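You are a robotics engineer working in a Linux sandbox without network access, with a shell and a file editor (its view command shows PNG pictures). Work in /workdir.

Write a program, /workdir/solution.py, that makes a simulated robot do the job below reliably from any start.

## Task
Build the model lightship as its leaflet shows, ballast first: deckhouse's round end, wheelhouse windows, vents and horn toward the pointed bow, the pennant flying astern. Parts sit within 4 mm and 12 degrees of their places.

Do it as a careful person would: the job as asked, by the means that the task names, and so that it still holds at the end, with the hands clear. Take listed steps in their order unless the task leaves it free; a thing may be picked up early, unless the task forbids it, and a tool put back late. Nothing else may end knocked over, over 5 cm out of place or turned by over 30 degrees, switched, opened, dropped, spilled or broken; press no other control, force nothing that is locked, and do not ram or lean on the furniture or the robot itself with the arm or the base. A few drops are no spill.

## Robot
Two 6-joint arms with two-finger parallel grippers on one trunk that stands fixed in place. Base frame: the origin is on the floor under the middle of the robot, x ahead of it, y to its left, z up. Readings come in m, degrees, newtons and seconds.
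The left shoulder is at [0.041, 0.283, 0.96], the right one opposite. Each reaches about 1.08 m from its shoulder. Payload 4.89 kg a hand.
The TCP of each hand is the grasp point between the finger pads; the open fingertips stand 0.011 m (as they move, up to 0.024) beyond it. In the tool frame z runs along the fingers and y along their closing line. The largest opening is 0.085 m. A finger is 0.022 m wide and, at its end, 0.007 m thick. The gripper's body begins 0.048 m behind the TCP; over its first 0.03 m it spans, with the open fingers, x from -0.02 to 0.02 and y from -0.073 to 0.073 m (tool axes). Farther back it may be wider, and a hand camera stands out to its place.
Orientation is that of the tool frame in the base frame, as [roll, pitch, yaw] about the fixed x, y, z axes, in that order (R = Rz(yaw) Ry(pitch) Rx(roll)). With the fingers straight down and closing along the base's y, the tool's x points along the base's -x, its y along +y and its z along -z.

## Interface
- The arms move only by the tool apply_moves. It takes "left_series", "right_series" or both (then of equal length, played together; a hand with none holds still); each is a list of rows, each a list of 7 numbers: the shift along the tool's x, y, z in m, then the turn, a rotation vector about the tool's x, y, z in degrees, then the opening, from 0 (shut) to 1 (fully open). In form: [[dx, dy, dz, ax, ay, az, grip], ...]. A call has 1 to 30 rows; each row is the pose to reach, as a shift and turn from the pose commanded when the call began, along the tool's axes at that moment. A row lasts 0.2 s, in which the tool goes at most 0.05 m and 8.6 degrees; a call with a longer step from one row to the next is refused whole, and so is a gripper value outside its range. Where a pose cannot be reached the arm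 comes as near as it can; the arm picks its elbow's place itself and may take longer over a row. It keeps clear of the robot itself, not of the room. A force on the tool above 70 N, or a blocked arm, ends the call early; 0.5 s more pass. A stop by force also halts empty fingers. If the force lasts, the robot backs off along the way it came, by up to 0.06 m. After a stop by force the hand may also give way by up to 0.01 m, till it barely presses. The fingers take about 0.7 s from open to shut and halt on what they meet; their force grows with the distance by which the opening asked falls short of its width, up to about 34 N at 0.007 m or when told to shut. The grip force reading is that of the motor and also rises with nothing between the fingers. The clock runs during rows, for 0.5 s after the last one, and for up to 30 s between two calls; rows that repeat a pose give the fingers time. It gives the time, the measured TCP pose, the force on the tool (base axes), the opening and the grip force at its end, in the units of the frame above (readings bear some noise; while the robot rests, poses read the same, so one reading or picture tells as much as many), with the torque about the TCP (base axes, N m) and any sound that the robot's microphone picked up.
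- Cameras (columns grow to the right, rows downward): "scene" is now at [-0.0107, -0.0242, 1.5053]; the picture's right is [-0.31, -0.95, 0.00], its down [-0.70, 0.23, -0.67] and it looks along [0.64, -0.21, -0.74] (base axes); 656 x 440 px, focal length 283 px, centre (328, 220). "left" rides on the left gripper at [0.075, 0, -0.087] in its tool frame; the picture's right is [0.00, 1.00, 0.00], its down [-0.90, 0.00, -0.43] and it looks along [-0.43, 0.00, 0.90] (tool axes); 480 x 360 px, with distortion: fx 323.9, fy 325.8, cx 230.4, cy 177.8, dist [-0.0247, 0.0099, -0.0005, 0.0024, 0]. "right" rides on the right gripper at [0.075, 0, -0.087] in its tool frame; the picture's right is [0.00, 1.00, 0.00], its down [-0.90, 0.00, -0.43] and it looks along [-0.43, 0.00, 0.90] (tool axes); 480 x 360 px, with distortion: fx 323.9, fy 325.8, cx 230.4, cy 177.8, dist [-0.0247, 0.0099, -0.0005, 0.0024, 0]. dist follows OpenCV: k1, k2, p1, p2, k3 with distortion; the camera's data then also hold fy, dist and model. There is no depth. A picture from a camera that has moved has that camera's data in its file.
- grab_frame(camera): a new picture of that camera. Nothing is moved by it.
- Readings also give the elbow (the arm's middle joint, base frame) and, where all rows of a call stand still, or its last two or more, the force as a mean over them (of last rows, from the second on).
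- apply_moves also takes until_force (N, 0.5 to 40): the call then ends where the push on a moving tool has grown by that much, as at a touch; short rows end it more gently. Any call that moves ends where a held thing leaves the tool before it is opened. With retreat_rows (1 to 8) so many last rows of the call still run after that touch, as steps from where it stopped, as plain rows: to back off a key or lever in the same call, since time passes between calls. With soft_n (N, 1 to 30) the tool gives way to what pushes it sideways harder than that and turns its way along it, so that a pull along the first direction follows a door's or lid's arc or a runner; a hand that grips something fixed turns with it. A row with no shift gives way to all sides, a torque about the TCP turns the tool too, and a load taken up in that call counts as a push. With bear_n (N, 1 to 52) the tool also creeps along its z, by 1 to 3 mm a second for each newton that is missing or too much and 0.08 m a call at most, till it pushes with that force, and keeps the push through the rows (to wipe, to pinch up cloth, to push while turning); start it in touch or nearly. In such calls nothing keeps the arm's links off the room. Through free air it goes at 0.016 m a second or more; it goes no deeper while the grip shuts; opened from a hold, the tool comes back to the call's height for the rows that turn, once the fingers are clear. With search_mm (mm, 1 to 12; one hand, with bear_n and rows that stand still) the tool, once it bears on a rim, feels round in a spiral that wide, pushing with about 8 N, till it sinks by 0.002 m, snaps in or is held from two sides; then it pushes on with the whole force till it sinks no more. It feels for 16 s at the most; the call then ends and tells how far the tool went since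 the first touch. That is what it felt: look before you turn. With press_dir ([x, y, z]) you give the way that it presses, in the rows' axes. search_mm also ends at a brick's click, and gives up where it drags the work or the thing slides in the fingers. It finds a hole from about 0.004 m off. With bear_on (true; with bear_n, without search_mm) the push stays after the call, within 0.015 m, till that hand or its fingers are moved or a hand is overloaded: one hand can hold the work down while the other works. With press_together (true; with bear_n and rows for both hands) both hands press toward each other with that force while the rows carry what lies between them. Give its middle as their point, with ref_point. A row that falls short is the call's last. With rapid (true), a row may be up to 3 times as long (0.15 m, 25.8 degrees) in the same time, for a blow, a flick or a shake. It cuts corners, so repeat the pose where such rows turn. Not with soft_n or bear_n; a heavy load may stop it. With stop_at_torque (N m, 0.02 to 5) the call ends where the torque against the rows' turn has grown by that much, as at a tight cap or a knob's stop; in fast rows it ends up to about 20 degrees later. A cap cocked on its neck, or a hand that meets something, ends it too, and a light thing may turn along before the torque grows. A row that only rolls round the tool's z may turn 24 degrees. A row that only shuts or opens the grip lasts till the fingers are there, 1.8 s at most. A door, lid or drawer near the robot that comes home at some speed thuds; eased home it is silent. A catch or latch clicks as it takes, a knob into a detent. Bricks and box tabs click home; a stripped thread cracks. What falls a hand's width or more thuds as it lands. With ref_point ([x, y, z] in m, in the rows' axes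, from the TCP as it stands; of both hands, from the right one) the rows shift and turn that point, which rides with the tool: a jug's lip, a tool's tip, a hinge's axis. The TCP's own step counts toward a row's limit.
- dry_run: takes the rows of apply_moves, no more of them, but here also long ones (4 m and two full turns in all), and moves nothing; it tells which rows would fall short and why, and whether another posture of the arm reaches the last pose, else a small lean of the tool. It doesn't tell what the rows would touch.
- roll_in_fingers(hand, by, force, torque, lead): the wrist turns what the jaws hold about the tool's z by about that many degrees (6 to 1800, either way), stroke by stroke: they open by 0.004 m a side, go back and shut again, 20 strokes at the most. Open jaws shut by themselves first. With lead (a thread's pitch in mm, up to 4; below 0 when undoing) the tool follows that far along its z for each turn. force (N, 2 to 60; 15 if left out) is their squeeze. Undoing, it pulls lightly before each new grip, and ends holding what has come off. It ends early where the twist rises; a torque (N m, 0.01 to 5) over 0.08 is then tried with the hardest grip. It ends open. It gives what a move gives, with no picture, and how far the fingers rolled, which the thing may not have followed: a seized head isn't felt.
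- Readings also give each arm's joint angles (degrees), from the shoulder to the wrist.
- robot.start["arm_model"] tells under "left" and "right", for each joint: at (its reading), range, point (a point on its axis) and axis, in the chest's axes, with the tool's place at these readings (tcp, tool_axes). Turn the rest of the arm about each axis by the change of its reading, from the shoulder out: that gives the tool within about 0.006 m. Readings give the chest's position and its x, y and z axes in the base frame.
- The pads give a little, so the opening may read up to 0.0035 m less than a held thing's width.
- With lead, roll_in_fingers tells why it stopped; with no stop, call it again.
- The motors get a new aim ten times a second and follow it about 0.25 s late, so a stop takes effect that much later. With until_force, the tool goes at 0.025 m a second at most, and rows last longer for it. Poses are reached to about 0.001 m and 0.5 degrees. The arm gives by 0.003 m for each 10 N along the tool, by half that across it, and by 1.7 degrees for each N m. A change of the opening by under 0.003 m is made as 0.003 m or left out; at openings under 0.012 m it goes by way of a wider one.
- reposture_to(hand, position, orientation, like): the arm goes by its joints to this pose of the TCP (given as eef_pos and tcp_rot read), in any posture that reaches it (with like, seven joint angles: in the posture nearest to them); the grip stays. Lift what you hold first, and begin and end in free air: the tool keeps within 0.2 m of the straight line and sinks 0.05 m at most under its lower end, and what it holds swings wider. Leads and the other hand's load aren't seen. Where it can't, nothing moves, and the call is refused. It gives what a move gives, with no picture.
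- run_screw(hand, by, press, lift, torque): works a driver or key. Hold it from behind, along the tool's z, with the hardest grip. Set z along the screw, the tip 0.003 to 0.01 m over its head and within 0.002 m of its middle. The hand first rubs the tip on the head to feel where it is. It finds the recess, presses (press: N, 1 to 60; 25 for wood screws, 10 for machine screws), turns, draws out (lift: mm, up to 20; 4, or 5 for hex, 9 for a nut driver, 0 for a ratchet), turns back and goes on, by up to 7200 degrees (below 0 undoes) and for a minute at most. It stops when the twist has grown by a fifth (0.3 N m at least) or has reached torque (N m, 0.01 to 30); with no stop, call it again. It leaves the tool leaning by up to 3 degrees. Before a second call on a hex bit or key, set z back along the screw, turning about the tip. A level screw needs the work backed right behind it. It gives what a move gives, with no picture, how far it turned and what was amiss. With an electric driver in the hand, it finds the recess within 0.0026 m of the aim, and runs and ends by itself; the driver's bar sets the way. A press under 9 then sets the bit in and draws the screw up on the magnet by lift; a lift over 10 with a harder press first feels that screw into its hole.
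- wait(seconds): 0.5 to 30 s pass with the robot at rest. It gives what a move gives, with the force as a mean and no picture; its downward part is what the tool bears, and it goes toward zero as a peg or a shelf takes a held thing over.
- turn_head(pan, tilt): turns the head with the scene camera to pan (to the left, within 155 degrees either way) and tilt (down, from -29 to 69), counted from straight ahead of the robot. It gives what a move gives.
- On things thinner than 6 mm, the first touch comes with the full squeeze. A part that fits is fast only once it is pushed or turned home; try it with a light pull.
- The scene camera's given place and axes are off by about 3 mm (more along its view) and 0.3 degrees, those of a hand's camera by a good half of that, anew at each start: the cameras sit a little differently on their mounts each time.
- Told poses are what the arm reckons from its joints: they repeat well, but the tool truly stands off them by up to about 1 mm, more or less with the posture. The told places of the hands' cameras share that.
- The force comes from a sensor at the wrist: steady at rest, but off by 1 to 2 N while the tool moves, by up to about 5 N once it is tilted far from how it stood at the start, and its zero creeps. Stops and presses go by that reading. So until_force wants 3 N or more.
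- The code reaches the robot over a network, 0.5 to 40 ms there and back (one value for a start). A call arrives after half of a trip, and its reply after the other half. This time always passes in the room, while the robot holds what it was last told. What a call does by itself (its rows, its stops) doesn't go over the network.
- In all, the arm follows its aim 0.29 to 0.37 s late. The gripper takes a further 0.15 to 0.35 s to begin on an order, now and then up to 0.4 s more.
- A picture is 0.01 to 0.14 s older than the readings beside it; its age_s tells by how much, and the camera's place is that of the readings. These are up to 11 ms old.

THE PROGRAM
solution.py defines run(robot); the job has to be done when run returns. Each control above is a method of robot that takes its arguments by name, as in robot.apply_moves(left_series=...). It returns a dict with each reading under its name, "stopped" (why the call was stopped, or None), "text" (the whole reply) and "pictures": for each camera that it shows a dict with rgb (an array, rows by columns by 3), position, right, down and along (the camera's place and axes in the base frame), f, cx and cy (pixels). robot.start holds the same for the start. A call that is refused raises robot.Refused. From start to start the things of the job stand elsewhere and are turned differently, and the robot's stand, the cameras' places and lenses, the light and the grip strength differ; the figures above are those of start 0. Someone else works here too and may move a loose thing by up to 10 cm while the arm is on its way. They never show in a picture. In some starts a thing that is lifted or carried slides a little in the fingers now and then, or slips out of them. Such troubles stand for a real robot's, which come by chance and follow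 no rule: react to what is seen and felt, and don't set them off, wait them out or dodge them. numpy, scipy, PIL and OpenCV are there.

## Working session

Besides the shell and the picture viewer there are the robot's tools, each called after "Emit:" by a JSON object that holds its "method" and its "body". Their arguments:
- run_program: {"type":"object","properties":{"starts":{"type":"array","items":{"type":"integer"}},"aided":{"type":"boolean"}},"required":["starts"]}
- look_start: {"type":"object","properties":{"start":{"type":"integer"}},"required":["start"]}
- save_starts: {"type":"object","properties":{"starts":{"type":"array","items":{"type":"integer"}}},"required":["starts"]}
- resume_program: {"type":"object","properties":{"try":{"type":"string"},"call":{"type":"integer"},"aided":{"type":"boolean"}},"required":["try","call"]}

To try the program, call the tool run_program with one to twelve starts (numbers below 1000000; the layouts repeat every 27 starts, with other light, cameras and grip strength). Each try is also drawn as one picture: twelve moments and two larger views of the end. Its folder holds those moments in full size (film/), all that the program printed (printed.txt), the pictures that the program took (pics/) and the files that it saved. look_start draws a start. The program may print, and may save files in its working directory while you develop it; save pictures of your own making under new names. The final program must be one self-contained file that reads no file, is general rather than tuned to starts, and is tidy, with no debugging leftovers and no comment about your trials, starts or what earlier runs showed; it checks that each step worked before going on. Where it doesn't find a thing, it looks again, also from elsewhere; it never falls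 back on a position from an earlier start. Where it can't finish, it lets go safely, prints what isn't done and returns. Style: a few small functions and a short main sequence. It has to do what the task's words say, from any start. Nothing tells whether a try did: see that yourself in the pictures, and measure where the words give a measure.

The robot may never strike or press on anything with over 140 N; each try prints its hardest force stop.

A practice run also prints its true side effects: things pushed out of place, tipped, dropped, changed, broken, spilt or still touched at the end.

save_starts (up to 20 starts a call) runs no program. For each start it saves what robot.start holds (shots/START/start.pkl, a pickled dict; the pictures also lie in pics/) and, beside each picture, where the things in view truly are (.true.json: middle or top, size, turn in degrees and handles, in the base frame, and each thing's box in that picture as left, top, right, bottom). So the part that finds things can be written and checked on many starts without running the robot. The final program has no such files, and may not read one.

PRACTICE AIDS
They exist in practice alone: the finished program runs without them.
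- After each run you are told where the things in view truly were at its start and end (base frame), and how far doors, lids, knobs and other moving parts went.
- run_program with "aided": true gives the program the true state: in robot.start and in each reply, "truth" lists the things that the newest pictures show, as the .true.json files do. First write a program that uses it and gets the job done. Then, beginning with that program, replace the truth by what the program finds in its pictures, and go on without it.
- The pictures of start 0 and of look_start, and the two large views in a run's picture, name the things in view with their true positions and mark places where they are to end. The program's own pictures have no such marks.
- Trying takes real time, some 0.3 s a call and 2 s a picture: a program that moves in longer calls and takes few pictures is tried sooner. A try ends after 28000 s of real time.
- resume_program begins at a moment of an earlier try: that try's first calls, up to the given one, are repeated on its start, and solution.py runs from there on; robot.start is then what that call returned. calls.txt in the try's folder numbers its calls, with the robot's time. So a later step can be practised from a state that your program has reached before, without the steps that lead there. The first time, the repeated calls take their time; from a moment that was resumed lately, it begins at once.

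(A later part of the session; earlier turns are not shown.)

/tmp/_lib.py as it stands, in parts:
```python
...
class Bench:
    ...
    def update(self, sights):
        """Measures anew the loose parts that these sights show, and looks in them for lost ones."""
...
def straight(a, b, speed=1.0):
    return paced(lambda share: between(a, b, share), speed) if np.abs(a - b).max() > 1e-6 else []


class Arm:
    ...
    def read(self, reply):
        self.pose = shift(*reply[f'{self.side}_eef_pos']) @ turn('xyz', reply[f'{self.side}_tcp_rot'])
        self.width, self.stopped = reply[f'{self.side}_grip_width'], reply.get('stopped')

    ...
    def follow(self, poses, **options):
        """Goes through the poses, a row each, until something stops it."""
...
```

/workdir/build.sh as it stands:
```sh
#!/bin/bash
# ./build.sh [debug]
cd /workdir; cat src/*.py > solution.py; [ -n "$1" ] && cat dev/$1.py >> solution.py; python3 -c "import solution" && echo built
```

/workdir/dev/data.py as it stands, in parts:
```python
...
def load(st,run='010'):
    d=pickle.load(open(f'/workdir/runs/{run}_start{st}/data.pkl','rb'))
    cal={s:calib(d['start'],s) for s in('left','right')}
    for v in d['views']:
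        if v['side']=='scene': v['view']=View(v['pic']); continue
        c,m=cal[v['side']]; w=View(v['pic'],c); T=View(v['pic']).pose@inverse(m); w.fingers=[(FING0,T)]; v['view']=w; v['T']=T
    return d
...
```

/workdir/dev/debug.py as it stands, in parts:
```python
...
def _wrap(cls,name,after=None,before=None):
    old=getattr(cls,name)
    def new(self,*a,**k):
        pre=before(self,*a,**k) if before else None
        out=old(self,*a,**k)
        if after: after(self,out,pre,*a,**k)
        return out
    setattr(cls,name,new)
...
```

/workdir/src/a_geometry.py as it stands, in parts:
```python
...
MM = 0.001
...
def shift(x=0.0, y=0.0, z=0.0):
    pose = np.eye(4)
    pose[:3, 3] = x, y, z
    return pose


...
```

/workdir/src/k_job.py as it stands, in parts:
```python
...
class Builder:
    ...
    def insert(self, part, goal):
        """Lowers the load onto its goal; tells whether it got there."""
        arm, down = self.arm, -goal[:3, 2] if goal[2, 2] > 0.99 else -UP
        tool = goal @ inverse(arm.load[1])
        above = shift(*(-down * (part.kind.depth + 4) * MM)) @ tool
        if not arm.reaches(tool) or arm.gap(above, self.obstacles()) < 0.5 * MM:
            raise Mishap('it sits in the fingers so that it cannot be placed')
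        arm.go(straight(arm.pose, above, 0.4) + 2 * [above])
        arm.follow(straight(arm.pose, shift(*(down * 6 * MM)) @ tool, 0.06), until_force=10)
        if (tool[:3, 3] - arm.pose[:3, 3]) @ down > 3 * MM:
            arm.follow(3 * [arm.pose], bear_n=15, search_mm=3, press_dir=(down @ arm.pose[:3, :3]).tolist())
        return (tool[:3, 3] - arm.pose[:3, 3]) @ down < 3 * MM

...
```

```bash
cd /workdir && cat src/f_bench.py src/g_kinematics.py src/h_hand.py; cat dev/debug.py dev/log.sh dev/plantest.py
```

```text
# ---------------------------------------------------------------- where things are

MAT_HEIGHT = 0.746


def find_board(view):
    """Finds the board by the hull's red side in a picture from the head; returns its pose and the fit."""
    red, green, blue = view.image.transpose(2, 0, 1) + 6
    redness = np.clip(np.log(red * blue / green ** 2) + np.log(red / green) - 0.5, 0, 1)
    shifts, found = grid(np.arange(0.5, 1.1, 0.008), np.arange(-0.5, 0.5, 0.008), [MAT_HEIGHT]), []
    side = np.array([(x, -0.98 * y, 62) for x, y in DECK_OUTLINE if y >= 0]) * MM
    side = np.vstack([np.linspace(*pair, 3) for pair in zip(side[side[:, 0].argsort()], side[side[:, 0].argsort()][1:])])
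    for yaw in range(-150, -29, 3):
        points = shifts[:, None] + moved(turn('z', yaw), side)
        on, over, under = (sample(redness, view.project(points + rise * UP)).mean(1) for rise in (0, 0.045, -0.06))
        score = on - (over + under) / 2
        found.append((score.max(), shift(*shifts[score.argmax()]) @ turn('z', yaw)))
    rough = max(found, key=lambda guess: guess[0])[1]
    fits = [fit(WHOLE_BOARD, rough @ shift(x, y), [view], (20, 20, 2, 0.1, 0.1, 3), spreads=(10, 6, 4, 3))
            for x, y in product((-0.02, 0, 0.02), (-0.01, 0.01))]
    return max(fits, key=lambda result: result[1])


@dataclass(eq=False)
class Part:
    """One part of the kit. It has no pose while it is lost or in a hand."""
    kind: Kind
    host: 'Part'
    seat: np.ndarray
    pose: np.ndarray = None
    last_seen: np.ndarray = None
    seated: bool = False
    held: bool = False

    @property
    def centre(self):
        return moved(self.pose, self.kind.shape.middle)


class Bench:
    """What is known of the board and the parts."""

    def __init__(self):
        self.board, self.parts = None, []
        for kind, host, x, z in STEPS:
            self.parts.append(Part(kind, None if host is None else self.parts[host], shift(x * MM, 0, z * MM)))

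    def goal(self, part):
        return (part.host.pose if part.host else self.board) @ part.seat

    def fixtures(self):
        return [(shape, self.board) for shape in BOARD_PIECES]

    def placed(self, *left_out):
        return [(p.kind.shape, p.pose) for p in self.parts if p.pose is not None and p not in left_out]

    def things(self, *left_out):
        return self.fixtures() + self.placed(*left_out)

    def loose(self):
        """The parts that are still to be seated, the largest first."""
        return sorted((p for p in self.parts if not p.seated and not p.held), key=lambda p: -p.kind.shape.areas.sum())

    def rack_seats(self, kind):
        return [self.board @ shift(x * MM, RACK_LINE * MM, RACK_TOP * MM) @ turn('z', yaw)
                for x, long, wide, kinds in RACK_SOCKETS if kind in kinds
                for yaw in range(0, 360 // kind.symmetry if kind.symmetry else 1, 90 if long == wide else 180)]

    def ground(self, centre=None, reach=0.13):
        """Points on the tops where a part can lie: around a centre, or anywhere."""
        points = moved(self.board, grid(np.arange(-540, 541, 5), np.arange(-250, 230, 5), [0]) * MM)
        if centre is not None:
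            points = points[length((points - centre)[:, :2]) < reach]
        eye = self.board[:3, 3] + 20 * UP
        tops = self.fixtures() + [(p.kind.shape, p.pose) for p in self.parts if p.seated and p.kind is DECKHOUSE]
        return eye + unit(points - eye) * cast(eye, unit(points - eye), tops)[0][:, None]

    def move_board(self, pose):
        for part in self.parts:
            if part.pose is not None:
                part.pose = pose @ inverse(self.board) @ part.pose
        self.board = pose

    def measure_board(self, views, slack, spreads, others=()):
        pose, edges = fit(LANDMARKS, self.board, views, slack, [*self.things()[3:], *others], spreads, self.board)
        self.move_board(pose)
        return edges

    def prefer_forward(self, part):
        """Of like parts, the first to be seated is the one that lies nearest to the bow."""
        for twin in self.parts:
            if twin.kind is part.kind and not twin.seated and twin.pose is not None:
                if part.pose is None or (twin.centre - part.centre) @ self.board[:3, 0] > 0:
                    part.pose, twin.pose = twin.pose, part.pose

    def search(self, part, sights, ground):
        """The best match for the part in a socket or on the ground, among what isn't known as something else."""
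        shape, others, best = part.kind.shape, self.things(part)[2:], None
        seats = self.rack_seats(part.kind) + ([self.goal(part)] if part.host is None or part.host.seated else [])
        for spot in islice(likely_spots(shape, sights, ground), 4):
            near = best_sights(sights, shape, spot + 0.015 * UP)
            if near:
                racked = [seat for seat in seats if length((seat[:3, 3] - spot)[:2]) < 0.06]
                best = best_match([best, *(match(shape, pose, near, others, (4, 4, 3, 8, 8, 12))
                                           for pose in racked + guesses(part.kind, spot, near))])
            if best and best.quality > SURE:
                break
        return best

    def measure(self, part, sights, thoroughly):
        """Measures a loose part anew if these sights show it; it is lost if it is gone from there."""
        shape, near = part.kind.shape, self.sights_of(part, sights, 0.3 if thoroughly else 0.7)
        if not near:
            return
        found = match(shape, part.pose, near, self.things(part)[2:], (3, 3, 3, 6, 6, 8))
        if thoroughly or weigh(near, shape, part.pose)[1][0] < 0.4:
            found = best_match([found, self.search(part, near, self.ground(part.centre))])
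            part.last_seen, part.pose = part.centre, found.pose if found else None
        elif found.quality > SURE and len(near) > 1:
            part.pose = found.pose

    def update(self, sights, wanted=None):
        """Checks the loose parts that these sights show, and looks in them for lost ones."""
        for part in self.loose():
            if part.pose is not None:
                self.measure(part, sights, part is wanted)
        for least in (SURE, PLAUSIBLE):
            for part in self.loose():
                if part.pose is None:
                    for sight in sights:
                        sight.expect(self.placed())
                    found = self.search(part, sights, self.ground())
                    part.pose = found.pose if found and found.quality > least else None

    def sights_of(self, part, sights, least=0.3):
        for sight in sights:
            sight.expect(self.placed(part))
        return best_sights(sights, part.kind.shape, part.centre, least)


# ---------------------------------------------------------------- arms

SHOULDER = np.array([0.06, 0.42, 0.96])
UPPER_ARM, FOREARM, WRIST_ASIDE, WRIST_LINK, HAND = 0.425, 0.392, 0.134, 0.1, 0.242
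JOINT_RANGE = np.array([[-70, -30, 14, 25, 28, -172], [80, 100, 148, 215, 152, 172]])
MAX_OPENING = 0.085
DOWN = turn('y', 180)


def solve_joints(sign, pose):
    """Joint angles for a tool pose, elbow up; sign is 1 for the left arm, -1 for the right."""
    x, y, z = pose[:3, :3].T
    wrist = pose[:3, 3] - HAND * z - SHOULDER * (1, sign, 1)
    aside = np.arcsin(min(1, WRIST_ASIDE / np.hypot(*wrist[:2])))
    pan = np.arctan2(wrist[1], wrist[0]) + sign * aside
    out, across = np.array([[np.cos(pan), np.sin(pan), 0], [-np.sin(pan), np.cos(pan), 0]])
    link = unit(np.cross(z, across))
    ahead, above = (wrist - WRIST_LINK * link) @ out, wrist[2] - WRIST_LINK * link[2]
    bend = (ahead ** 2 + above ** 2 - UPPER_ARM ** 2 - FOREARM ** 2) / (2 * UPPER_ARM * FOREARM)
    elbow = np.arccos(np.clip(bend, -1, 1))
    lift = np.arctan2(ahead, above) - np.arctan2(FOREARM * np.sin(elbow), UPPER_ARM + FOREARM * bend)
    pitch = lift + elbow + np.arctan2(link[2], link @ out)
    swing = np.arccos(np.clip(-sign * z @ across, -1, 1))
    return np.degrees([-sign * pan, lift, elbow, pitch, swing, sign * np.arctan2(-y @ link, -x @ link)])


def arm_chain(sign, joints):
    """The tool pose, and points along the arm from the elbow to the wrist."""
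    pan, lift, elbow, pitch, swing, roll = np.radians(joints)
    out = np.array([np.cos(pan), -sign * np.sin(pan), 0])
    up = np.array([0, 0, 1.0])
    across = np.cross(up, out)
    upper, fore, link = (np.sin(a) * out + np.cos(a) * up
                         for a in (lift, lift + elbow, lift + elbow - pitch + np.pi / 2))
    first = SHOULDER * (1, sign, 1) + UPPER_ARM * upper
    second = first + FOREARM * fore
    third = second - sign * WRIST_ASIDE * across
    wrist = third + WRIST_LINK * link
    z = np.sin(swing) * np.cross(across, link) - sign * np.cos(swing) * across
    x = -np.cos(roll) * link + sign * np.sin(roll) * np.cross(z, link)
    pose = shift(*(wrist + HAND * z))
    pose[:3, :3] = np.column_stack([x, np.cross(z, x), z])
    return pose, np.vstack([np.linspace(first, second, 5), third, wrist, wrist + 0.06 * z])


def in_range(joints):
    return bool(np.all((JOINT_RANGE[0] <= joints) & (joints <= JOINT_RANGE[1])))


# ---------------------------------------------------------------- room for the hand

PLAY = 3 * MM       # between each open finger and a part
BACK_OFF = 0.06     # the straight way to and from a grasp
HOVER = 0.02        # of a part over its seat, and over the ground when it is lifted


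def fingertip(width):
    """How far the fingertips stand beyond the TCP at that opening."""
    return np.sqrt((57.1 * MM) ** 2 - (width / 2 - 4.9 * MM) ** 2) - 31.5 * MM


@cache
def hand_boxes(width, play=0.0):
    """Low and high corners of boxes around one half (y > 0) of the hand, its finger first."""
    inner, outer, tip = width / 2 / MM, (width / 2 + play) / MM, fingertip(width) / MM
    return MM * np.array([
        [(-11, inner, tip - 60), (11, outer + 7, tip)], [(-8, inner, tip - 60), (8, outer + 14.5, tip - 7)],
        [(-19.5, inner, -60), (19.5, outer + 18, tip - 37)], [(-14, inner, -60), (14, outer + 32, tip - 40)],
        [(-14, inner, -60), (14, outer / 2 + 50, tip - 50)], [(-22, 0, -150), (22, 64 + outer / 4, -47)],
        [(-40, 0, -150), (40, 40, -72)], [(-58, 0, -150), (97, 24, -76)]])


@cache
def hand_corners(width, play=0.0):
    corners = np.array([corner for ends in hand_boxes(width, play) for corner in product(*ends.T)])
    return np.vstack([corners, corners * (1, -1, 1)])


@cache
def finger_shape(width):
    return Shape([box('black', *(ends * (1, side, 1) / MM).T) for ends in hand_boxes(width)[:4] for side in (1, -1)], 20)


def gap_to_boxes(points, boxes, most):
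    """The least distance of points in the tool's frame from the hand's boxes."""
    points = np.column_stack([points[:, 0], np.abs(points[:, 1]), points[:, 2]])
    points = points[np.all((points > boxes.min((0, 1)) - most) & (points < boxes.max((0, 1)) + most), 1)]
    return length(np.maximum(np.maximum(boxes[:, :1] - points, points - boxes[:, 1:]), 0)).min(initial=most)


class Obstacles:
    """Things to keep clear of. Gaps are told up to the most that is asked for."""

    def __init__(self, things):
        self.things = [(shape, inverse(pose)) for shape, pose in things]
        self.skin = np.vstack([moved(pose, shape.skin) for shape, pose in things])

    def gap(self, points, most):
        for shape, into in self.things:
            local = moved(into, points)
            near = np.all((local > shape.low - most) & (local < shape.high + most), 1)
            if near.any():
                most = min(most, shape.distance(local[near]).min())
        return most

    def hand_gap(self, tool, width, play, most):
        most = gap_to_boxes(moved(inverse(tool), self.skin), hand_boxes(width, play), most)
        return self.gap(moved(tool, hand_corners(width, play)), most) if most > 0 else 0

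    def arm_gap(self, sign, joints, most):
        return self.gap(arm_chain(sign, joints)[1], most + 0.055) - 0.055




# ======== debugging wrappers
import time as _time, pickle as _pickle
_T0=_time.time(); _STATE={'clock':0,'calls':0}
np.set_printoptions(precision=2,suppress=True,linewidth=200)
def _log(*a): print(f"[{_STATE['calls']:4d} {_STATE['clock']:6.1f} {_time.time()-_T0:5.0f}]",*a,flush=True)
def _d(a,b,frame=None):
    D=inverse(a)@b; return f"{D[:3,3]*1000}mm {np.degrees(rotation_vector(D))}d"
class _Robot:
    def __init__(s,r): s.r=r; s.start=r.start; s.Refused=r.Refused
    def __getattr__(s,n):
        def call(**k):
            out=getattr(s.r,n)(**k); _STATE['calls']+=1; _STATE['clock']=out.get('clock',_STATE['clock']); _STATE['last']=out
            if 'truth' in out: _STATE['truth']=out['truth']
            if n=='apply_moves' and (out['stopped'] or 'bear_n' in k):
                side='left' if 'left_series' in k else 'right'
                _log('   stop:',out['stopped'],out[side+'_force'],'|',out['text'].split('\n')[0][:330] if 'bear_n' in k else '')
            return out
        return call
def _wrap(cls,name,after=None,before=None):
    old=getattr(cls,name)
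    def new(self,*a,**k):
        pre=before(self,*a,**k) if before else None
        out=old(self,*a,**k)
        if after: after(self,out,pre,*a,**k)
        return out
    setattr(cls,name,new)
def _search(s,m,pre,part,*a):
    if m or _time.time()-pre>3: _log('   search',part.kind.name,m and f'q{m.quality:.2f} c{m.colours:.1f} e{m.edges:.2f} at {moved(inverse(s.board)@m.pose,part.kind.shape.middle)*1000} tilt {angle(m.pose[:3,2],UP):.0f}')
_wrap(Bench,'search',_search,lambda *a:_time.time())
_wrap(Bench,'measure_board',lambda s,e,pre,*a:_log(f'   board e{e:.2f}',_d(pre,s.board)),lambda s,*a:s.board)
_wrap(Bench,'update',lambda s,o,pre,*a:any(p.pose is None for p in s.loose()) and _log('   lost:',[p.kind.name for p in s.loose() if p.pose is None]))
_plan_step=plan_step
def plan_step(bench,part):
    t=_time.time(); pl,fin=_plan_step(bench,part)
    if pl: _log(f"PLAN {part.kind.name} {'LR'[pl.sign<0]} cost {pl.cost:.1f} (grasp {pl.grasp.cost:.1f} w{pl.grasp.width*1000:.0f}) lean {angle((pl.source@pl.grasp.pose)[:3,2],-UP):.0f},{angle((pl.goal@pl.grasp.pose)[:3,2],-UP):.0f} tilt {angle(part.pose[:3,2],UP):.0f} from {moved(inverse(bench.board),part.centre)*1000}",'' if fin else f'STOP at {moved(inverse(bench.board),pl.goal[:3,3])*1000} tilt {angle(pl.goal[:3,2],UP):.0f}',f'{_time.time()-t:.0f}s')
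    else: _pickle.dump((bench.board,[(p.pose,p.seated) for p in bench.parts],bench.parts.index(part)),open(f"noplan{_STATE['calls']}.pkl",'wb'))
    return pl,fin
_match=match
def match(shape,pose,sights,others,slack,*a):
    m=_match(shape,pose,sights,others,slack,*a)
    if slack==(2,2,1,2,2,4): _log(f'   pregrasp q{m.quality:.2f} e{m.edges:.2f}',_d(pose,m.pose))
    return m
_fit=fit
def fit(shape,pose,views,slack,*a,**k):
    p,e=_fit(shape,pose,views,slack,*a,**k)
    tag={(0.7,0.3,0.7,1,3,1):'firm',(4,0.3,4,1,15,1.5):'slid',(2,2,0.7,1,1,1):'host',(0.3,0.3,3,1,1,2):'seat'}.get(tuple(slack))
    if tag: _log(f'   {tag} e{e:.2f}',_d(pose,p))
    return p,e
_wrap(Builder,'take',lambda s,o,pre,part,plan,si:_log(f'   taken w{s.arm.width*1000:.1f}',(s.arm.load[1]@plan.grasp.pose)[:3,3]*1000))
def _ins(s,o,pre,part,goal):
    _log('   inserted',o,_d(goal,s.arm.pose@s.arm.load[1]),_STATE['last'][s.arm.side+'_force'])
_wrap(Builder,'insert',_ins)
_wrap(Builder,'check_seat',lambda s,o,pre,part,goal,v:_log('   SEATED' if part.seated else '   NOT SEATED',part.kind.name,_d(goal,part.pose)))
_REC=[]
def _builder(s,o,pre,*a): _STATE['b']=s
_wrap(Builder,'__init__',_builder)
def _view(s,v,pre):
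    import sys
    b=_STATE['b'].bench; f=sys._getframe(2); names=[]
    while f and len(names)<4: names.append(f.f_code.co_name); f=f.f_back
    _REC.append(dict(call=_STATE['calls'],side=s.side,tool=s.pose,width=s.width,corr=s.correction,tag=[n for n in names if n!='new'],board=b.board,parts=[(p.pose,p.seated,p.held) for p in b.parts],load=s.load and s.load[1]))
    _pickle.dump(_REC,open('rec.pkl','wb'))
_wrap(Arm,'view',_view)
def _rec(s,part):
    _STATE['n']=_STATE.get('n',0)+1; _log('MISHAP',part.kind.name)
    if _STATE['n']>_MAX: raise SystemError('too many mishaps')
_wrap(Builder,'recover',None,_rec)
_MAX=4
_run=run
def run(robot):
    try: _run(_Robot(robot))
    except SystemError as e: print(e)
#!/bin/bash
# compact log
sed -e 's/stopped in row \([0-9]*\) (\(left\|right\) hand): /r\1 /' -e 's/the force on the tool changed by as much as was asked; the commanded pose now lies on the row.s line, as far along as the tool got/force/' -e 's/  */ /g' -e 's/\[ /[/g' /workdir/runs/$1/printed.txt | cut -c1-${2:-200}
import sys,time; sys.path.insert(0,'/workdir/dev')
from data import *
L=pickle.load(open('/workdir/dev/layouts.pkl','rb'))
def true_pose(B,t,rng):
    k=KINDS[t['name']]; c=np.array(t['centre'])
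    if t['tilt']==0: return truth_poses(t)[0]
    if t['tilt']<25:
        ps=truth_poses(t); ob=Obstacles(B.fixtures())
        return max(ps,key=lambda p:ob.gap(moved(p,k.shape.skin),.01))
    rs=[r for r in k.rests if abs(angle(r[2,:3],UP)-t['tilt'])<9] or k.rests[1:2]
    r=min(rs,key=lambda r:abs(moved(r,k.shape.middle)[2]-moved(r,k.shape.corners)[:,2].min()+B.board[2,3]-c[2])+rng.random()*1e-4)
    R=turn('z',t['yaw']-heading(r[:3,0]))@r
    if abs(r[2,0])>.9: R=turn('z',rng.random()*360)@r
    return standing(k.shape,R,np.array([*c[:2],B.board[2,3]]))
def bench(s):
    H,T=L[s]; B=Bench(); B.board=H; rng=np.random.default_rng(s)
    T=sorted([t for t in T if t['name'] in KINDS],key=lambda t:-moved(inverse(H),np.array(t['centre']))[0])
    for t in T:
        p=next(p for p in B.parts if p.kind is KINDS[t['name']] and p.pose is None); p.pose=true_pose(B,t,rng)
    Hs,GT=pickle.load(open('/workdir/dev/gt.pkl','rb'))
    for n,q in GT.get(s,[]):
        p=min((p for p in B.parts if p.kind is KINDS[n]),key=lambda p:length(p.pose[:3,3]-q[:3,3]))
        if q[2,2]<.9 and p.kind is not BALLAST: p.pose=H@inverse(Hs[s])@q
    return B
if __name__=='__main__':
  for s in map(int,sys.argv[1:]):
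    B=bench(s); out=[]; t=time.time()
    for p in B.parts:
        g=B.goal(p)
        for hop in range(3 if p.pose is not None else 0):
            t0=time.time(); pl,fin=plan_step(B,p)
            ly='_' if p.pose[2,2]<.9 else ''
            if not pl: out.append(f'{p.kind.name[-4:]}{ly} NONE'); break
            if pl.cost>3.7 or not fin or hop: out.append(f"{p.kind.name[-4:]}{ly} {'LR'[pl.sign<0]}{pl.cost:.1f}/{angle((pl.source@pl.grasp.pose)[:3,2],-UP):.0f},{angle((pl.goal@pl.grasp.pose)[:3,2],-UP):.0f}"+('' if fin else f' [{time.time()-t0:.0f}s]->{(moved(inverse(B.board),pl.goal[:3,3])*1000).round().astype(int).tolist()}'))
            if fin: break
            p.pose=pl.goal
        p.pose=g; p.seated=True
    print(s,f'{time.time()-t:.0f}s',' | '.join(out),flush=True)
```

```bash
cd /workdir && dev/log.sh 012_start7 170 | grep -v -e ' search ' -e ' seat e' -e ' board e' | head -190; ls runs runs/012_start7 runs/012_start7/pics | head -60
```

```text
[45 91.1 96] PLAN ballast L cost 2.6 (grasp 1.2 w26) lean 0,0 tilt 0 from [-259.58 36.48 17.35] 1s
[48 98.8 101] pregrasp q0.93 e0.51 [0.49 0.33 0.09]mm [-0.13 -0.35 1.49]d
[52 105.5 109] taken w25.9 [0.39 0. -1.01]
[58 112.8 117] firm e0.80 [-0.17 -0. -0.82]mm [-0.01 -0.5 0.13]d
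[58 112.8 117] slid e0.80 [-0.26 -0.01 -0.95]mm [-0.03 -0.46 0.14]d
[58 112.8 117] slid e0.80 [-0.27 -0.01 4.03]mm [-0.02 -0.44 0.14]d
[60 118.2 126] stop: r14 force [0.1, 0.3, -2.5] | 
[60 118.2 126] inserted True [-0.19 -0.43 0.34]mm [-0.22 -0.08 -0.12]d [0.1, 0.3, -2.5]
[64 122.3 130] SEATED ballast [0.04 0.01 0.83]mm [0.51 -0.09 -0.03]d
[71 136.5 147] PLAN deckhouse R cost 0.8 (grasp 0.0 w50) lean 0,0 tilt 0 from [399.38 54.86 12.11] 3s
[74 148.0 153] pregrasp q1.19 e0.78 [-0.21 -0.04 -0.03]mm [0.03 -0.01 -0.03]d
[78 155.7 162] taken w50.0 [-0.27 0. 0.2 ]
[85 165.8 174] firm e0.76 [-0.36 -0.13 0.39]mm [-0.71 0.51 0.03]d
[85 165.8 175] slid e0.76 [-0.37 -0.14 0.41]mm [-0.71 0.52 0.03]d
[85 165.8 175] slid e0.76 [-0.37 -0.13 5.4 ]mm [-0.71 0.52 0.03]d
[87 171.2 185] stop: r10 force [0.1, 0.4, -0.4] | 
[87 171.2 185] inserted True [0.29 -0.37 -0.98]mm [-0.05 -0.4 0.01]d [0.1, 0.4, -0.4]
[91 175.2 190] SEATED deckhouse [0.04 -0.25 -1.13]mm [0.41 0.13 0.14]d
[98 185.9 202] PLAN cowl vent R cost 0.8 (grasp 0.0 w15) lean 1,1 tilt 1 from [127.24 82.55 24.03] 2s
[101 194.3 208] pregrasp q1.06 e0.83 [0.11 0.11 0.34]mm [0.77 -0.66 0.71]d
[105 201.1 217] taken w14.3 [-0.61 0. 0.19]
[112 210.5 228] firm e0.74 [-0.18 -0.45 0.33]mm [-1.99 0.68 -0.23]d
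[112 210.5 228] slid e0.73 [-0.16 -1.33 1.9 ]mm [-0.57 -0.49 -1.71]d
[112 210.5 228] slid e0.74 [-0.18 -2.98 10.03]mm [0.84 1.58 0.65]d
[112 210.5 229] host e0.84 [0.09 -0.18 0.66]mm [-1.04 -0.06 0.08]d
[114 215.0 237] inserted True [0.15 0.63 -0.82]mm [0.41 -0.4 0.07]d [-1.1, -0.6, 9.3]
[118 219.5 243] SEATED cowl vent [-0.04 -0.2 -0.01]mm [-0.28 0.07 0.79]d
[126 236.4 254] PLAN cowl vent L cost 1.0 (grasp 0.0 w15) lean 0,1 tilt 0 from [-163.96 89.28 25.05] 0s
[129 240.2 257] pregrasp q1.10 e0.83 [-0.15 -0.4 0.13]mm [-1.24 -0.43 0.41]d
[133 247.0 263] taken w14.3 [0.04 0. -0.49]
[140 258.0 275] firm e0.74 [-0.81 0.22 -0.18]mm [-0.26 1.21 1.51]d
[140 258.0 275] slid e0.73 [-0.62 4.91 10.23]mm [-11.62 1.64 1.76]d
[140 258.0 275] slid e0.72 [-0.66 3.27 12.01]mm [-9.9 1.76 0.18]d
[140 258.0 276] host e0.82 [-0.13 -0.91 -0.58]mm [0.64 -0.21 0.2 ]d
[142 262.6 284] stop: r10 force [0.2, 0.5, 0.1] | 
[142 262.6 284] inserted True [-0.56 0.26 0.84]mm [-0.1 -0.15 0.16]d [0.2, 0.5, 0.1]
[146 266.6 288] SEATED cowl vent [-0.13 0.06 1.52]mm [-0.06 0.13 -0.48]d
[152 274.2 295] PLAN lifeboat L cost 1.8 (grasp 1.2 w21) lean 1,0 tilt 1 from [-114.46 -159.93 15.72] 1s
[156 282.8 301] pregrasp q1.10 e0.83 [-0.02 0.43 1.18]mm [-0.22 2.68 1.06]d
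lifeboat: the grasp missed
[159 287.9 307] MISHAP lifeboat
[174 307.5 328] PLAN lifeboat L cost 7.9 (grasp 3.3 w49) lean 16,60 tilt 76 from [-24.69 -131.76 7.79] STOP at [-10. -175.01 12. ] tilt 0 5s
[178 320.3 335] pregrasp q1.09 e0.82 [-0.11 0.42 -0.56]mm [0.86 0.23 -0.01]d
[182 328.3 343] taken w47.9 [-0.6 0. -0.23]
[189 338.6 354] firm e0.78 [0.19 -0.59 0.14]mm [-0.86 -0.16 -0.64]d
[189 338.6 354] slid e0.78 [0.21 -0.64 0.08]mm [-0.98 -0.28 -0.59]d
[189 338.6 354] slid e0.79 [0.21 3.67 2.52]mm [-0.98 -0.3 -0.58]d
[191 343.5 361] stop: r11 force [0.6, 4.7, 0.0] | 
[191 343.5 361] inserted True [0.16 0.06 0.32]mm [-0.18 -0. -0.03]d [0.6, 4.7, 0.0]
[199 356.2 373] PLAN lifeboat L cost 0.9 (grasp 0.6 w21) lean 1,0 tilt 1 from [-9.56 -175.94 16.18] 0s
[202 360.9 376] pregrasp q1.05 e0.79 [-0.15 -0.09 0.23]mm [0.66 -1.68 0.26]d
[206 367.7 383] taken w19.6 [0.21 0. -0.77]
[212 375.0 391] firm e0.72 [0.6 0.16 -0.43]mm [0.28 -3.56 0.7 ]d
[212 375.0 391] slid e0.78 [5.26 -0.31 -7.02]mm [0.41 -7.4 -0.74]d
[212 375.0 391] slid e0.78 [6.07 -0.29 -2.81]mm [0.49 -8.54 -0.71]d
[212 375.0 391] host e0.83 [0.44 0.66 0.44]mm [-0.1 0.25 0.37]d
[214 379.8 397] stop: r10 force [-0.1, 0.8, 0.3] | 
[215 387.6 424] stop: r3 it sank and bears again, or is held from two sides; the commanded pose is now the measured one [-0.3, 0.0, 2.2] | clock: 387.6
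[215 387.6 424] inserted True [7.25 2.96 -4.01]mm [0.6 0.25 -0.93]d [-0.3, 0.0, 2.2]
[219 391.6 432] NOT SEATED lifeboat [0.23 0.69 10.77]mm [-1.67 0.1 3.8 ]d
[225 399.6 438] NOT SEATED lifeboat [0.05 0.15 0.85]mm [-0.42 0.16 -3.88]d
[231 406.9 446] PLAN lifeboat L cost 2.5 (grasp 0.6 w21) lean 18,15 tilt 32 from [-54.91 0.75 121.91] 1s
[235 416.4 452] pregrasp q1.01 e0.82 [-0.34 -0.09 0.62]mm [-1.75 -1.3 -1.02]d
[239 423.1 462] taken w20.3 [-0.26 0. -0.01]
[245 429.5 469] firm e0.73 [0.05 -0.65 -1.11]mm [-1.78 0.35 -1.62]d
[245 429.5 469] slid e0.72 [7.56 -0.2 -6.53]mm [0.49 -13.43 -1.32]d
[245 429.5 469] slid e0.73 [6.59 -0.18 -1.92]mm [0.55 -13.72 -1.31]d
[245 429.5 469] host e0.82 [-0.17 -0.14 0.11]mm [-0.22 -0.02 -0.43]d
[247 434.1 477] stop: r11 force [-0.4, -0.5, 0.8] | 
[247 434.1 477] inserted True [-0.16 0.29 0.35]mm [0.06 0.07 -0.3 ]d [-0.4, -0.5, 0.8]
[251 438.2 482] SEATED lifeboat [-0.13 0.19 -0.05]mm [-0.11 -0.72 0.34]d
[259 453.6 494] PLAN funnel R cost 0.4 (grasp 0.0 w22) lean 0,0 tilt 0 from [384.2 -74.11 36.39] 1s
[263 462.3 500] pregrasp q1.04 e0.83 [0.53 -0.13 -0.01]mm [-0.29 -0.44 0. ]d
[267 469.0 508] taken w22.0 [0.52 0. -0.14]
[274 477.9 519] firm e0.78 [0.14 0.25 -0.31]mm [0.25 0.22 -0.01]d
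[274 477.9 519] slid e0.79 [0.23 0.24 -0.54]mm [0.21 0.31 -0.06]d
[274 477.9 519] slid e0.79 [0.27 0.25 4.38]mm [0.25 0.32 -0.04]d
[274 477.9 520] host e0.83 [-0.92 1. 0.03]mm [-0.37 -0.11 -0.12]d
[276 483.1 532] stop: r10 force [0.8, 0.1, 1.1] | 
[276 483.1 532] inserted True [0.57 1.05 0.22]mm [0.23 0.05 -0.29]d [0.8, 0.1, 1.1]
[280 487.1 538] SEATED funnel [-0. 0.06 1.27]mm [-0.51 0.26 0.05]d
[286 495.8 547] PLAN wheelhouse R cost 0.8 (grasp 0.0 w40) lean 0,1 tilt 0 from [301.08 -71.12 24.61] 1s
[289 502.9 552] pregrasp q1.15 e0.78 [0.07 -0.35 -0.32]mm [-0.13 -0.27 0.15]d
[293 510.3 562] taken w39.5 [0.08 0. -0.65]
[300 523.1 579] firm e0.77 [-0.45 0. -0.45]mm [0.11 -0.71 0.1 ]d
[300 523.1 579] slid e0.78 [-0.53 0. -0.62]mm [0.1 -0.76 0.09]d
[300 523.1 579] slid e0.78 [-0.55 -0. 4.35]mm [0.09 -0.76 0.1 ]d
[300 523.1 579] host e0.84 [0.24 0.06 0.38]mm [0.59 -0.29 -0.1 ]d
[302 528.2 589] stop: r11 force [0.2, -0.1, 0.7] | 
[302 528.2 589] inserted True [0.03 0.49 0.45]mm [-0.02 0.09 -0.13]d [0.2, -0.1, 0.7]
[306 532.6 597] SEATED wheelhouse [0.26 0.05 0.67]mm [-0.48 0.05 -0.08]d
[313 544.1 609] PLAN fog horn R cost 5.5 (grasp 2.5 w12) lean 43,1 tilt 43 from [303.16 -189.01 10.3 ] 1s
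[316 551.1 613] pregrasp q0.89 e0.63 [-0.85 -0.1 -0.09]mm [-0.49 0.75 0.48]d
[320 557.7 622] taken w11.9 [-0.17 0. 0.43]
[327 569.6 636] firm e0.66 [-0.04 -0.05 -0.33]mm [-0.36 0.9 -0.01]d
[327 569.6 636] slid e0.66 [0.13 -0.05 -0.56]mm [-0.37 1.04 -0.08]d
[327 569.6 636] slid e0.66 [0.24 -0.05 4.28]mm [-0.36 1.11 -0.06]d
[327 569.6 636] host e0.82 [-0.01 -0.5 0.08]mm [-0.22 0.75 -0.39]d
[329 573.9 645] stop: r9 force [0.0, 0.0, 1.4] | 
[329 573.9 645] inserted True [-0.51 -0.19 0.53]mm [0.11 0.3 0.06]d [0.0, 0.0, 1.4]
[333 578.3 651] SEATED fog horn [-0.09 -0.05 -0.7 ]mm [0.25 -0.01 -0.64]d
[341 593.3 662] PLAN pennant L cost 3.6 (grasp 2.5 w12) lean 15,15 tilt 0 from [-320.4 -82.75 39.59] 0s
[344 600.8 666] pregrasp q1.05 e0.79 [0.3 -0.22 0.16]mm [-0.45 0.16 0.62]d
[348 607.5 673] taken w11.9 [-0.54 0. 0.48]
[354 613.3 679] firm e0.74 [-0.07 -0.51 -0.59]mm [-0.86 0.32 0.26]d
[354 613.3 679] slid e0.72 [0.31 -0.5 -2.01]mm [-0.93 0.62 0.43]d
[354 613.3 679] slid e0.71 [1.88 -0.52 2.1 ]mm [-0.96 0.55 0.47]d
[356 618.0 688] stop: r10 force [0.3, 1.2, 0.8] | 
[356 618.0 688] inserted True [-0.05 0.31 -0.28]mm [0.31 0.13 0.26]d [0.3, 1.2, 0.8]
[360 622.4 693] SEATED pennant [-0.04 0.01 1.98]mm [-0.25 0.09 0.06]d
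[369 640.1 705] PLAN windlass R cost 1.4 (grasp 0.8 w17) lean 1,0 tilt 1 from [259.74 64.92 18.04] 1s
[372 645.1 708] pregrasp q0.98 e0.80 [-0.18 0.38 0.48]mm [0.39 1.49 -0.88]d
[376 651.8 715] taken w16.1 [-0.31 0. -0.22]
[382 657.5 721] firm e0.74 [-0.01 0.21 -0.05]mm [0.34 0.22 0.06]d
[382 657.5 721] slid e0.67 [-0.03 1.41 3.71]mm [-6.57 -1.38 0.38]d
[382 657.5 721] slid e0.66 [0.04 1.32 8.5 ]mm [-6.42 -1.28 0.67]d
[384 662.3 729] stop: r11 force [-0.1, 0.3, 2.1] | 
[384 662.3 729] inserted True [0.31 0.27 -0.09]mm [-0.08 0. 0.1 ]d [-0.1, 0.3, 2.1]
[388 666.9 736] SEATED windlass [0.38 0.19 -0.92]mm [0.19 0.34 -0.11]d
[396 684.1 748] PLAN skylight L cost 1.4 (grasp 0.6 w30) lean 1,0 tilt 1 from [-367.44 -210.85 10.91] 0s
[399 691.1 752] pregrasp q0.98 e0.77 [0.07 0.03 0.07]mm [-0.45 -0.56 -0.16]d
[403 697.6 756] taken w30.1 [0.24 0. 0.44]
[410 708.7 766] firm e0.76 [-0.26 -0.13 -0.56]mm [-1.02 -0.4 -0.07]d
[410 708.7 766] slid e0.76 [-0.59 -0.13 -0.96]mm [-1. -0.24 -0.07]d
[410 708.7 766] slid e0.76 [-0.65 -0.13 3.97]mm [-1. -0.22 -0.07]d
[412 713.4 775] stop: r10 force [0.3, 0.0, -0.1] | 
[412 713.4 775] inserted True [-0.18 -0.48 0.38]mm [0.13 -0.18 0.26]d [0.3, 0.0, -0.1]
[416 717.4 782] SEATED skylight [-0.03 -0.24 1.12]mm [0.23 -0.31 0.48]d
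[423 730.9 792] PLAN mast R cost 0.2 (grasp 0.0 w16) lean 0,0 tilt 0 from [380.06 -120.38 68.83] 0s
[426 735.5 795] pregrasp q0.96 e0.76 [-1.08 -0.08 0.14]mm [0.01 0.57 -0.02]d
[430 742.2 801] taken w15.7 [-0.07 0. 0.11]
[436 749.9 808] firm e0.77 [-0.96 0.04 0.04]mm [0.16 0.37 -0.03]d
[436 749.9 808] slid e0.77 [-1.21 0.04 -0.59]mm [0.16 0.25 -0.04]d
[436 749.9 808] slid e0.78 [-1.3 0.05 4.13]mm [0.18 0.19 -0.03]d
[438 754.9 820] stop: r12 force [0.6, 0.0, 0.8] | 
[438 754.9 820] inserted True [0.4 -0.12 0.22]mm [0.04 -0.33 0.42]d [0.6, 0.0, 0.8]
[442 759.0 829] SEATED mast [-0.42 0.11 0.33]mm [0.07 0.48 0.02]d
[449 772.2 838] PLAN mast L cost 0.1 (grasp 0.0 w16) lean 0,0 tilt 0 from [-370.13 -120.36 68.55] 0s
[452 776.1 841] pregrasp q1.03 e0.81 [0.49 -0.34 -0.01]mm [-0.17 -0.25 -0.19]d
[456 782.9 850] taken w15.7 [0.45 0. -0.16]
[462 790.4 857] firm e0.75 [-0.44 -0.23 -0.4 ]mm [-0.07 0.32 0.05]d
[462 790.4 857] slid e0.75 [-0.2 -0.25 -1.16]mm [-0.08 0.49 0.12]d
[462 790.4 857] slid e0.75 [-0.06 -0.25 3.43]mm [-0.08 0.58 0.13]d
[464 795.4 867] stop: r12 force [0.2, 0.5, 0.0] | 
[464 795.4 867] inserted True [0.08 -0.02 -0.27]mm [-0.38 0.12 0.31]d [0.2, 0.5, 0.0]
[468 799.8 876] SEATED mast [0.19 -0.11 -1.27]mm [-0. -0.29 0. ]d
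[474 808.0 883] PLAN lantern L cost 0.2 (grasp 0.0 w24) lean 1,1 tilt 1 from [-239.51 118.57 18.89] 0s
[477 813.6 886] pregrasp q1.04 e0.82 [0.22 0.31 -0.28]mm [0.29 0.17 -0.11]d
[481 820.3 895] taken w23.4 [0.04 0. 0.07]
[487 827.1 904] firm e0.78 [0.74 0.12 -0.49]mm [-0.21 -0.47 0.06]d
[487 827.1 904] slid e0.79 [1.01 0.12 -0.93]mm [-0.21 -0.37 0.15]d
[487 827.1 904] slid e0.78 [1.05 0.12 4.01]mm [-0.21 -0.36 0.17]d
[487 827.1 904] host e0.76 [1.05 0.76 -0.16]mm [0.44 -0.09 -0.01]d
[489 831.8 915] stop: r10 force [-0.2, -0.1, 0.4] | 
[489 831.8 915] inserted True [-0.02 -0.08 -0.13]mm [-0.24 0.24 -0.3 ]d [-0.2, -0.1, 0.4]
[493 835.8 923] SEATED lantern [-0.08 -0.27 0.07]mm [-0.07 0.64 0.05]d
[499 845.2 931] PLAN lantern L cost 0.2 (grasp 0.0 w24) lean 0,0 tilt 0 from [-273.39 -176.24 18.96] 0s
[502 851.7 935] pregrasp q1.01 e0.80 [0.42 -0.02 -0.31]mm [-0.29 0.16 -0.44]d
[506 858.3 942] taken w23.4 [0.27 0. 0.25]
[512 864.8 950] firm e0.80 [0.02 -0.39 -0.43]mm [-0.62 -0.31 -0.02]d
[512 864.8 950] slid e0.79 [0.14 -0.38 -0.66]mm [-0.58 -0.23 -0.08]d
[512 864.8 950] slid e0.80 [0.16 -0.38 4.31]mm [-0.59 -0.22 -0.1 ]d
[512 864.8 950] host e0.81 [0.71 -0.32 0.02]mm [-0.04 -0.31 0.03]d
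[514 869.3 962] stop: r10 force [-0.3, 0.1, -0.1] | 
[514 869.3 962] inserted True [1.08 0.03 0.79]mm [0.12 -0.41 0.05]d [-0.3, 0.1, -0.1]
[518 873.3 970] SEATED lantern [-0.21 -0.17 0.22]mm [0.04 0.71 -0.06]d
The lightship is built.
runs:
002_start1
004_start1
005_start1
006_start10
007_start24
008_start24
009_start2
010_start0
010_start4
010_start5
010_start6
011_start3
012_start3
012_start7

runs/012_start7:
calls.txt
film.png
printed.txt
rec.pkl
solution.pyls: cannot access 'runs/012_start7/pics': No such file or directory
```

```bash
cd /workdir && python3 - <<'E'
import re
p='dev/debug.py'; s=open(p).read()
s=s.replace("""def _log(*a): print(f"[{_STATE['calls']:4d} {_STATE['clock']:6.1f} {_time.time()-_T0:5.0f}]",*a,flush=True)""",
"""_print=print
def _log(*a):
    with open('log.txt','a') as f: _print(f"[{_STATE['calls']} {_STATE['clock']:.0f} {_time.time()-_T0:.0f} v{len(_REC)-1}]",*a,file=f)
def print(*a): _log('PRINT',*a); _print(*a)""")
s=s.replace("load=s.load and s.load[1]))","load=s.load and s.load[1],truth=_STATE.get('truth'),nominal=_STATE.get('nominal')))")
s=s.replace("_wrap(Builder,'take',lambda s,o,pre,part,plan,si:_log(","_wrap(Builder,'take',lambda s,o,pre,part,plan,si:_STATE.update(nominal=s.arm.load[1]) or _log(")
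s=s.replace("_MAX=4","_MAX=7")
open(p,'w').write(s)
p='dev/log.sh'; s=open(p).read(); s=s.replace('printed.txt','log.txt'); open(p,'w').write(s)
p='src/k_job.py'; s=open(p).read()
s=s.replace("""        arm.follow(straight(arm.pose, shift(*(down * 6 * MM)) @ tool, 0.06), until_force=10)
        if (tool[:3, 3] - arm.pose[:3, 3]) @ down > 3 * MM:
            arm.follow(3 * [arm.pose], bear_n=15, search_mm=3, press_dir=(down @ arm.pose[:3, :3]).tolist())
""","""        arm.follow(straight(arm.pose, shift(*(down * 6 * MM)) @ tool, 0.06), until_force=10)
""")
open(p,'w').write(s)
E
./build.sh debug; cat dev/data.py dev/lib.py dev/pics.py; cat shots/0/pics/*scene.true.json | head -c 900
```

```text
built
import pickle
from lib import *
def _pad(material,ys,s):
    o=[(a*10.93,-25.75) for a in(1,-1)]+[(a*(6.13+4.8*np.cos(t)),6.77+4.8*np.sin(t)) for a in(1,-1) for t in np.radians([0,30,60,90])]
    return material,np.array([(x,s*y,z) for x,z in o for y in ys])
PADS0=Shape([_pad(m,ys,s) for s in(1,-1) for m,ys in(('black',(42.54,44.06)),('other',(44.06,49.13)))])
FING0=Shape([box('black',12,(s*42,s*58),(-27,12.5)) for s in(1,-1)]+[box('black',(-14,14),(s*40,s*85),(-60,-20)) for s in(1,-1)],6)
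def calib(start,side):
    v=View(start['pictures'][side]); T=tcp_of(start,side)
    p,s=max([fit(PADS0,T@shift(x*MM,0,z*MM),[v],(4,4,4,.2,.2,.2),spreads=(2,1,.4)) for x in(-1.5,1.5) for z in(-2,2)],key=lambda r:r[1])
    return inverse(v.pose)@T@inverse(p)@v.pose, inverse(T)@v.pose
def load(st,run='010'):
    d=pickle.load(open(f'/workdir/runs/{run}_start{st}/data.pkl','rb'))
    cal={s:calib(d['start'],s) for s in('left','right')}
    for v in d['views']:
        if v['side']=='scene': v['view']=View(v['pic']); continue
        c,m=cal[v['side']]; w=View(v['pic'],c); T=View(v['pic']).pose@inverse(m); w.fingers=[(FING0,T)]; v['view']=w; v['T']=T
    return d
KINDS={'ballast block':BALLAST,'deckhouse':DECKHOUSE,'cowl vent':VENT,'wheelhouse':WHEELHOUSE,'ship funnel':FUNNEL,'fog horn':HORN,'windlass':WINDLASS,'skylight':SKYLIGHT,'lifeboat':LIFEBOAT,'blue pennant':PENNANT,'mast':MAST,'masthead lantern':LANTERN}
def truth_poses(t):
    k=KINDS[t['name']]; out=[]
    for a in ([0] if t['tilt']==0 else range(0,360,15)):
        for ya in ([0] if t['tilt']<60 else range(0,360,15)):
            R=turn('z',a)@turn('y',t['tilt'])@turn('z',-a+ya)
            if t['tilt']>=60 and abs(R[2,0])<.9:
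                R=turn('z',t['yaw']-heading(R[:3,0]))@R
                if a: continue
            elif t['tilt']<60: R=turn('z',t['yaw']-heading(R[:3,0]))@R
            out.append(shift(*t['centre'])@R@shift(*-k.shape.middle))
    return out
import glob
_src=''.join(open(f).read() for f in sorted(glob.glob('/workdir/src/*.py')))
open('/tmp/_lib.py','w').write(_src)
exec(compile(_src,'/tmp/_lib.py','exec'))
np.set_printoptions(precision=2,suppress=True,linewidth=160)
def overlay(view,items,S=320,r=None,at=None,flip=False,text=''):
    shape,pose=items[0]
    c=moved(pose,shape.middle) if at is None else at
    uv=view.project(c); r=r or shape.radius*1.15*view.focal/view.local(c)[2]; k=S/2/r
    s=-1 if flip else 1
    M=np.array([[s*k,0,S/2-s*k*uv[0]],[0,s*k,S/2-s*k*uv[1]]])
    im=cv2.warpAffine(np.clip(255*(view.image[...,::-1]/255)**0.75,0,255).astype('u1'),M,(S,S),flags=cv2.INTER_CUBIC)
    for (shape,pose),col in zip(items,[(0,255,0),(255,0,255),(255,255,0)]+[(0,255,255)]*30):
        p,t,w=shape.outline(moved(inverse(pose),view.eye)); P=moved(pose,p)
        if not len(P): continue
        ok=view.shows(P)
        for q,ww in zip(view.project(P)[ok]@M[:,:2].T+M[:,2],w[ok]):
            x,y=int(round(q[0])),int(round(q[1]))
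            if 0<=x<S-1 and 0<=y<S-1: im[y:y+1+(S>300),x:x+1+(S>300)]=col
    cv2.putText(im,text,(3,12),0,0.42,(0,255,255),1)
    return im
def sheet(ims,cols=6,path='/tmp/m.png'):
    S=ims[0].shape[0]; M=np.zeros((S*((len(ims)+cols-1)//cols),S*cols,3),np.uint8)
    for k,i in enumerate(ims): M[k//cols*S:k//cols*S+S,k%cols*S:k%cols*S+S]=i
    cv2.imwrite(path,M)
def tcp_of(r,side):
    return shift(*r[side+'_eef_pos'])@turn('xyz',r[side+'_tcp_rot'])
def fit_params(make,params,obs,sigma,rounds=5,slack=(3,3,3,5,5,5),spreads=(1,0.7,0.5,0.4,0.3,0.3,0.3,0.3),spacing=1.5,prior=None):
    """obs: list of [pose,views,others,slack]; joint GN over params with poses eliminated"""
    names=list(params); p=np.array([params[n] for n in names],float); p0=p.copy()
    for it in range(rounds):
        sp=spreads[it]*MM
        shape=Shape(make(**dict(zip(names,p))),spacing)
        alts=[]
        for k in range(len(p)):
            q=p.copy(); q[k]+=0.05; alts.append(make(**dict(zip(names,q))))
        base=make(**dict(zip(names,p))); V=np.vstack([s[1] for s in base])*MM; dV=np.array([(np.vstack([s[1] for s in a])*MM-V)/0.05 for a in alts])
        # displacement field of edge samples via segment end points
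        segs=[];off=0
        for s in base:
            h=ConvexHull(s[1]*MM)
            for f,c in np.ndindex(h.neighbors.shape):
                nn=h.equations[[f,h.neighbors[f,c]],:3]
                if f<h.neighbors[f,c] and nn[0]@nn[1]<0.9999:
                    i,j=np.delete(h.simplices[f],c); cnt=int(np.ceil(length(h.points[j]-h.points[i])/(spacing*MM)))
                    segs+=[(off+i,off+j,(a+.5)/cnt) for a in range(cnt)]
            off+=len(s[1])
        segs=np.array(segs); I=segs[:,0].astype(int);J=segs[:,1].astype(int);A=segs[:,2:]
        dE=dV[:,I]*(1-A)+dV[:,J]*A
        from scipy.spatial import cKDTree
        tree=cKDTree(shape.edge)
        N=np.eye(len(p))/sigma**2; g=(p0-p)/sigma**2; sc=[]
        for o in obs:
            if len(o)<5: o.append(o[0].copy())
            o[0],s_=fit(shape,o[0],o[1],o[3],o[2],spreads=(sp/MM*2,sp/MM)); sc.append(s_)
            n=np.zeros((6+len(p),)*2); b=np.zeros(6+len(p)); piv=moved(o[0],shape.middle)
            st=(np.array(o[3])*np.repeat([MM,np.pi/180],3))**-2.0
            n[:6,:6]+=np.diag(st); b[:6]-=st*np.append(piv-moved(o[4],shape.middle),rotation_vector(o[0]@inverse(o[4])))
            for v in o[1]:
                e=Edges(v,shape,o[0],2.5*sp,o[2])
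                if not len(e.points): continue
                gaps,bk=e.match(o[0],sp); r=e.rates(o[0],piv); idx=tree.query(e.points)[1]
                Jp=np.einsum('kij,ij->ik',dE[:,idx]@o[0][:3,:3].T,r[:,:3]); Jf=np.hstack([r,Jp]); w=Jf.T*e.weights*bk
                n+=w@Jf; b+=w@gaps
            K=n[6:,:6]@np.linalg.inv(n[:6,:6]); N+=n[6:,6:]-K@n[:6,6:]; g+=b[6:]-K@b[:6]
        p=p+np.linalg.solve(N,g)
    return dict(zip(names,p.round(2).tolist())),np.sqrt(np.diag(np.linalg.inv(N))),np.array(sc)
import sys,glob,cv2,numpy as np,os
# pics.py RUN first last  -> /tmp/m.png
run,a,b=sys.argv[1],int(sys.argv[2]),int(sys.argv[3]); cols=int(sys.argv[4]) if len(sys.argv)>4 else 3
d=glob.glob(f'/workdir/runs/{run}*')[0]
fs=sorted((int(os.path.basename(f).split('_')[0]),f) for f in glob.glob(d+'/pics/*.png'))
ims=[]
for n,f in fs:
    if a<=n<=b:
        im=cv2.resize(cv2.imread(f),(480,360)); im=(255*(im/255)**.8).astype('u1'); cv2.putText(im,os.path.basename(f),(3,14),0,.5,(0,255,255),1); ims.append(im)
print(len(ims))
while len(ims)%cols: ims.append(ims[0]*0)
cv2.imwrite('/tmp/m.png',np.vstack([np.hstack(ims[i:i+cols]) for i in range(0,len(ims),cols)]))
{"time_s": 0.0, "things": [{"name": "ballast block", "centre": [0.992, 0.238, 0.762], "size": [0.06, 0.026, 0.032], "yaw": 5.0, "tilt": 0, "foot_top_z": [0.746, 0.778], "box": [184, 177, 194, 193]}, {"name": "deckhouse", "centre": [0.813, -0.523, 0.76], "size": [0.17, 0.05, 0.03], "yaw": -102.0, "tilt": 4, "foot_top_z": [0.74, 0.781], "box": [359, 168, 402, 182]}, {"name": "blue pennant", "centre": [0.67, 0.151, 0.783], "size": [0.04, 0.012, 0.074], "yaw": -54.0, "tilt": 0, "foot_top_z": [0.746, 0.82], "box": [207, 224, 222, 240]}, {"name": "skylight", "centre": [0.752, 0.172, 0.762], "size": [0.034, 0.03, 0.032], "yaw": 57.0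, "tilt": 0, "foot_top_z": [0.746, 0.778], "box": [201, 218, 214, 227]}, {"name": "mast", "centre": [0.725, 0.287, 0.814], "size": [0.016, 0.016, 0.133], "yaw": -94.0, "tilt": 0, "foot_top_z": [0.748, 0.881], "box": [156, 212, 175, 238]}, {"name": "lifeboat", "centre
```

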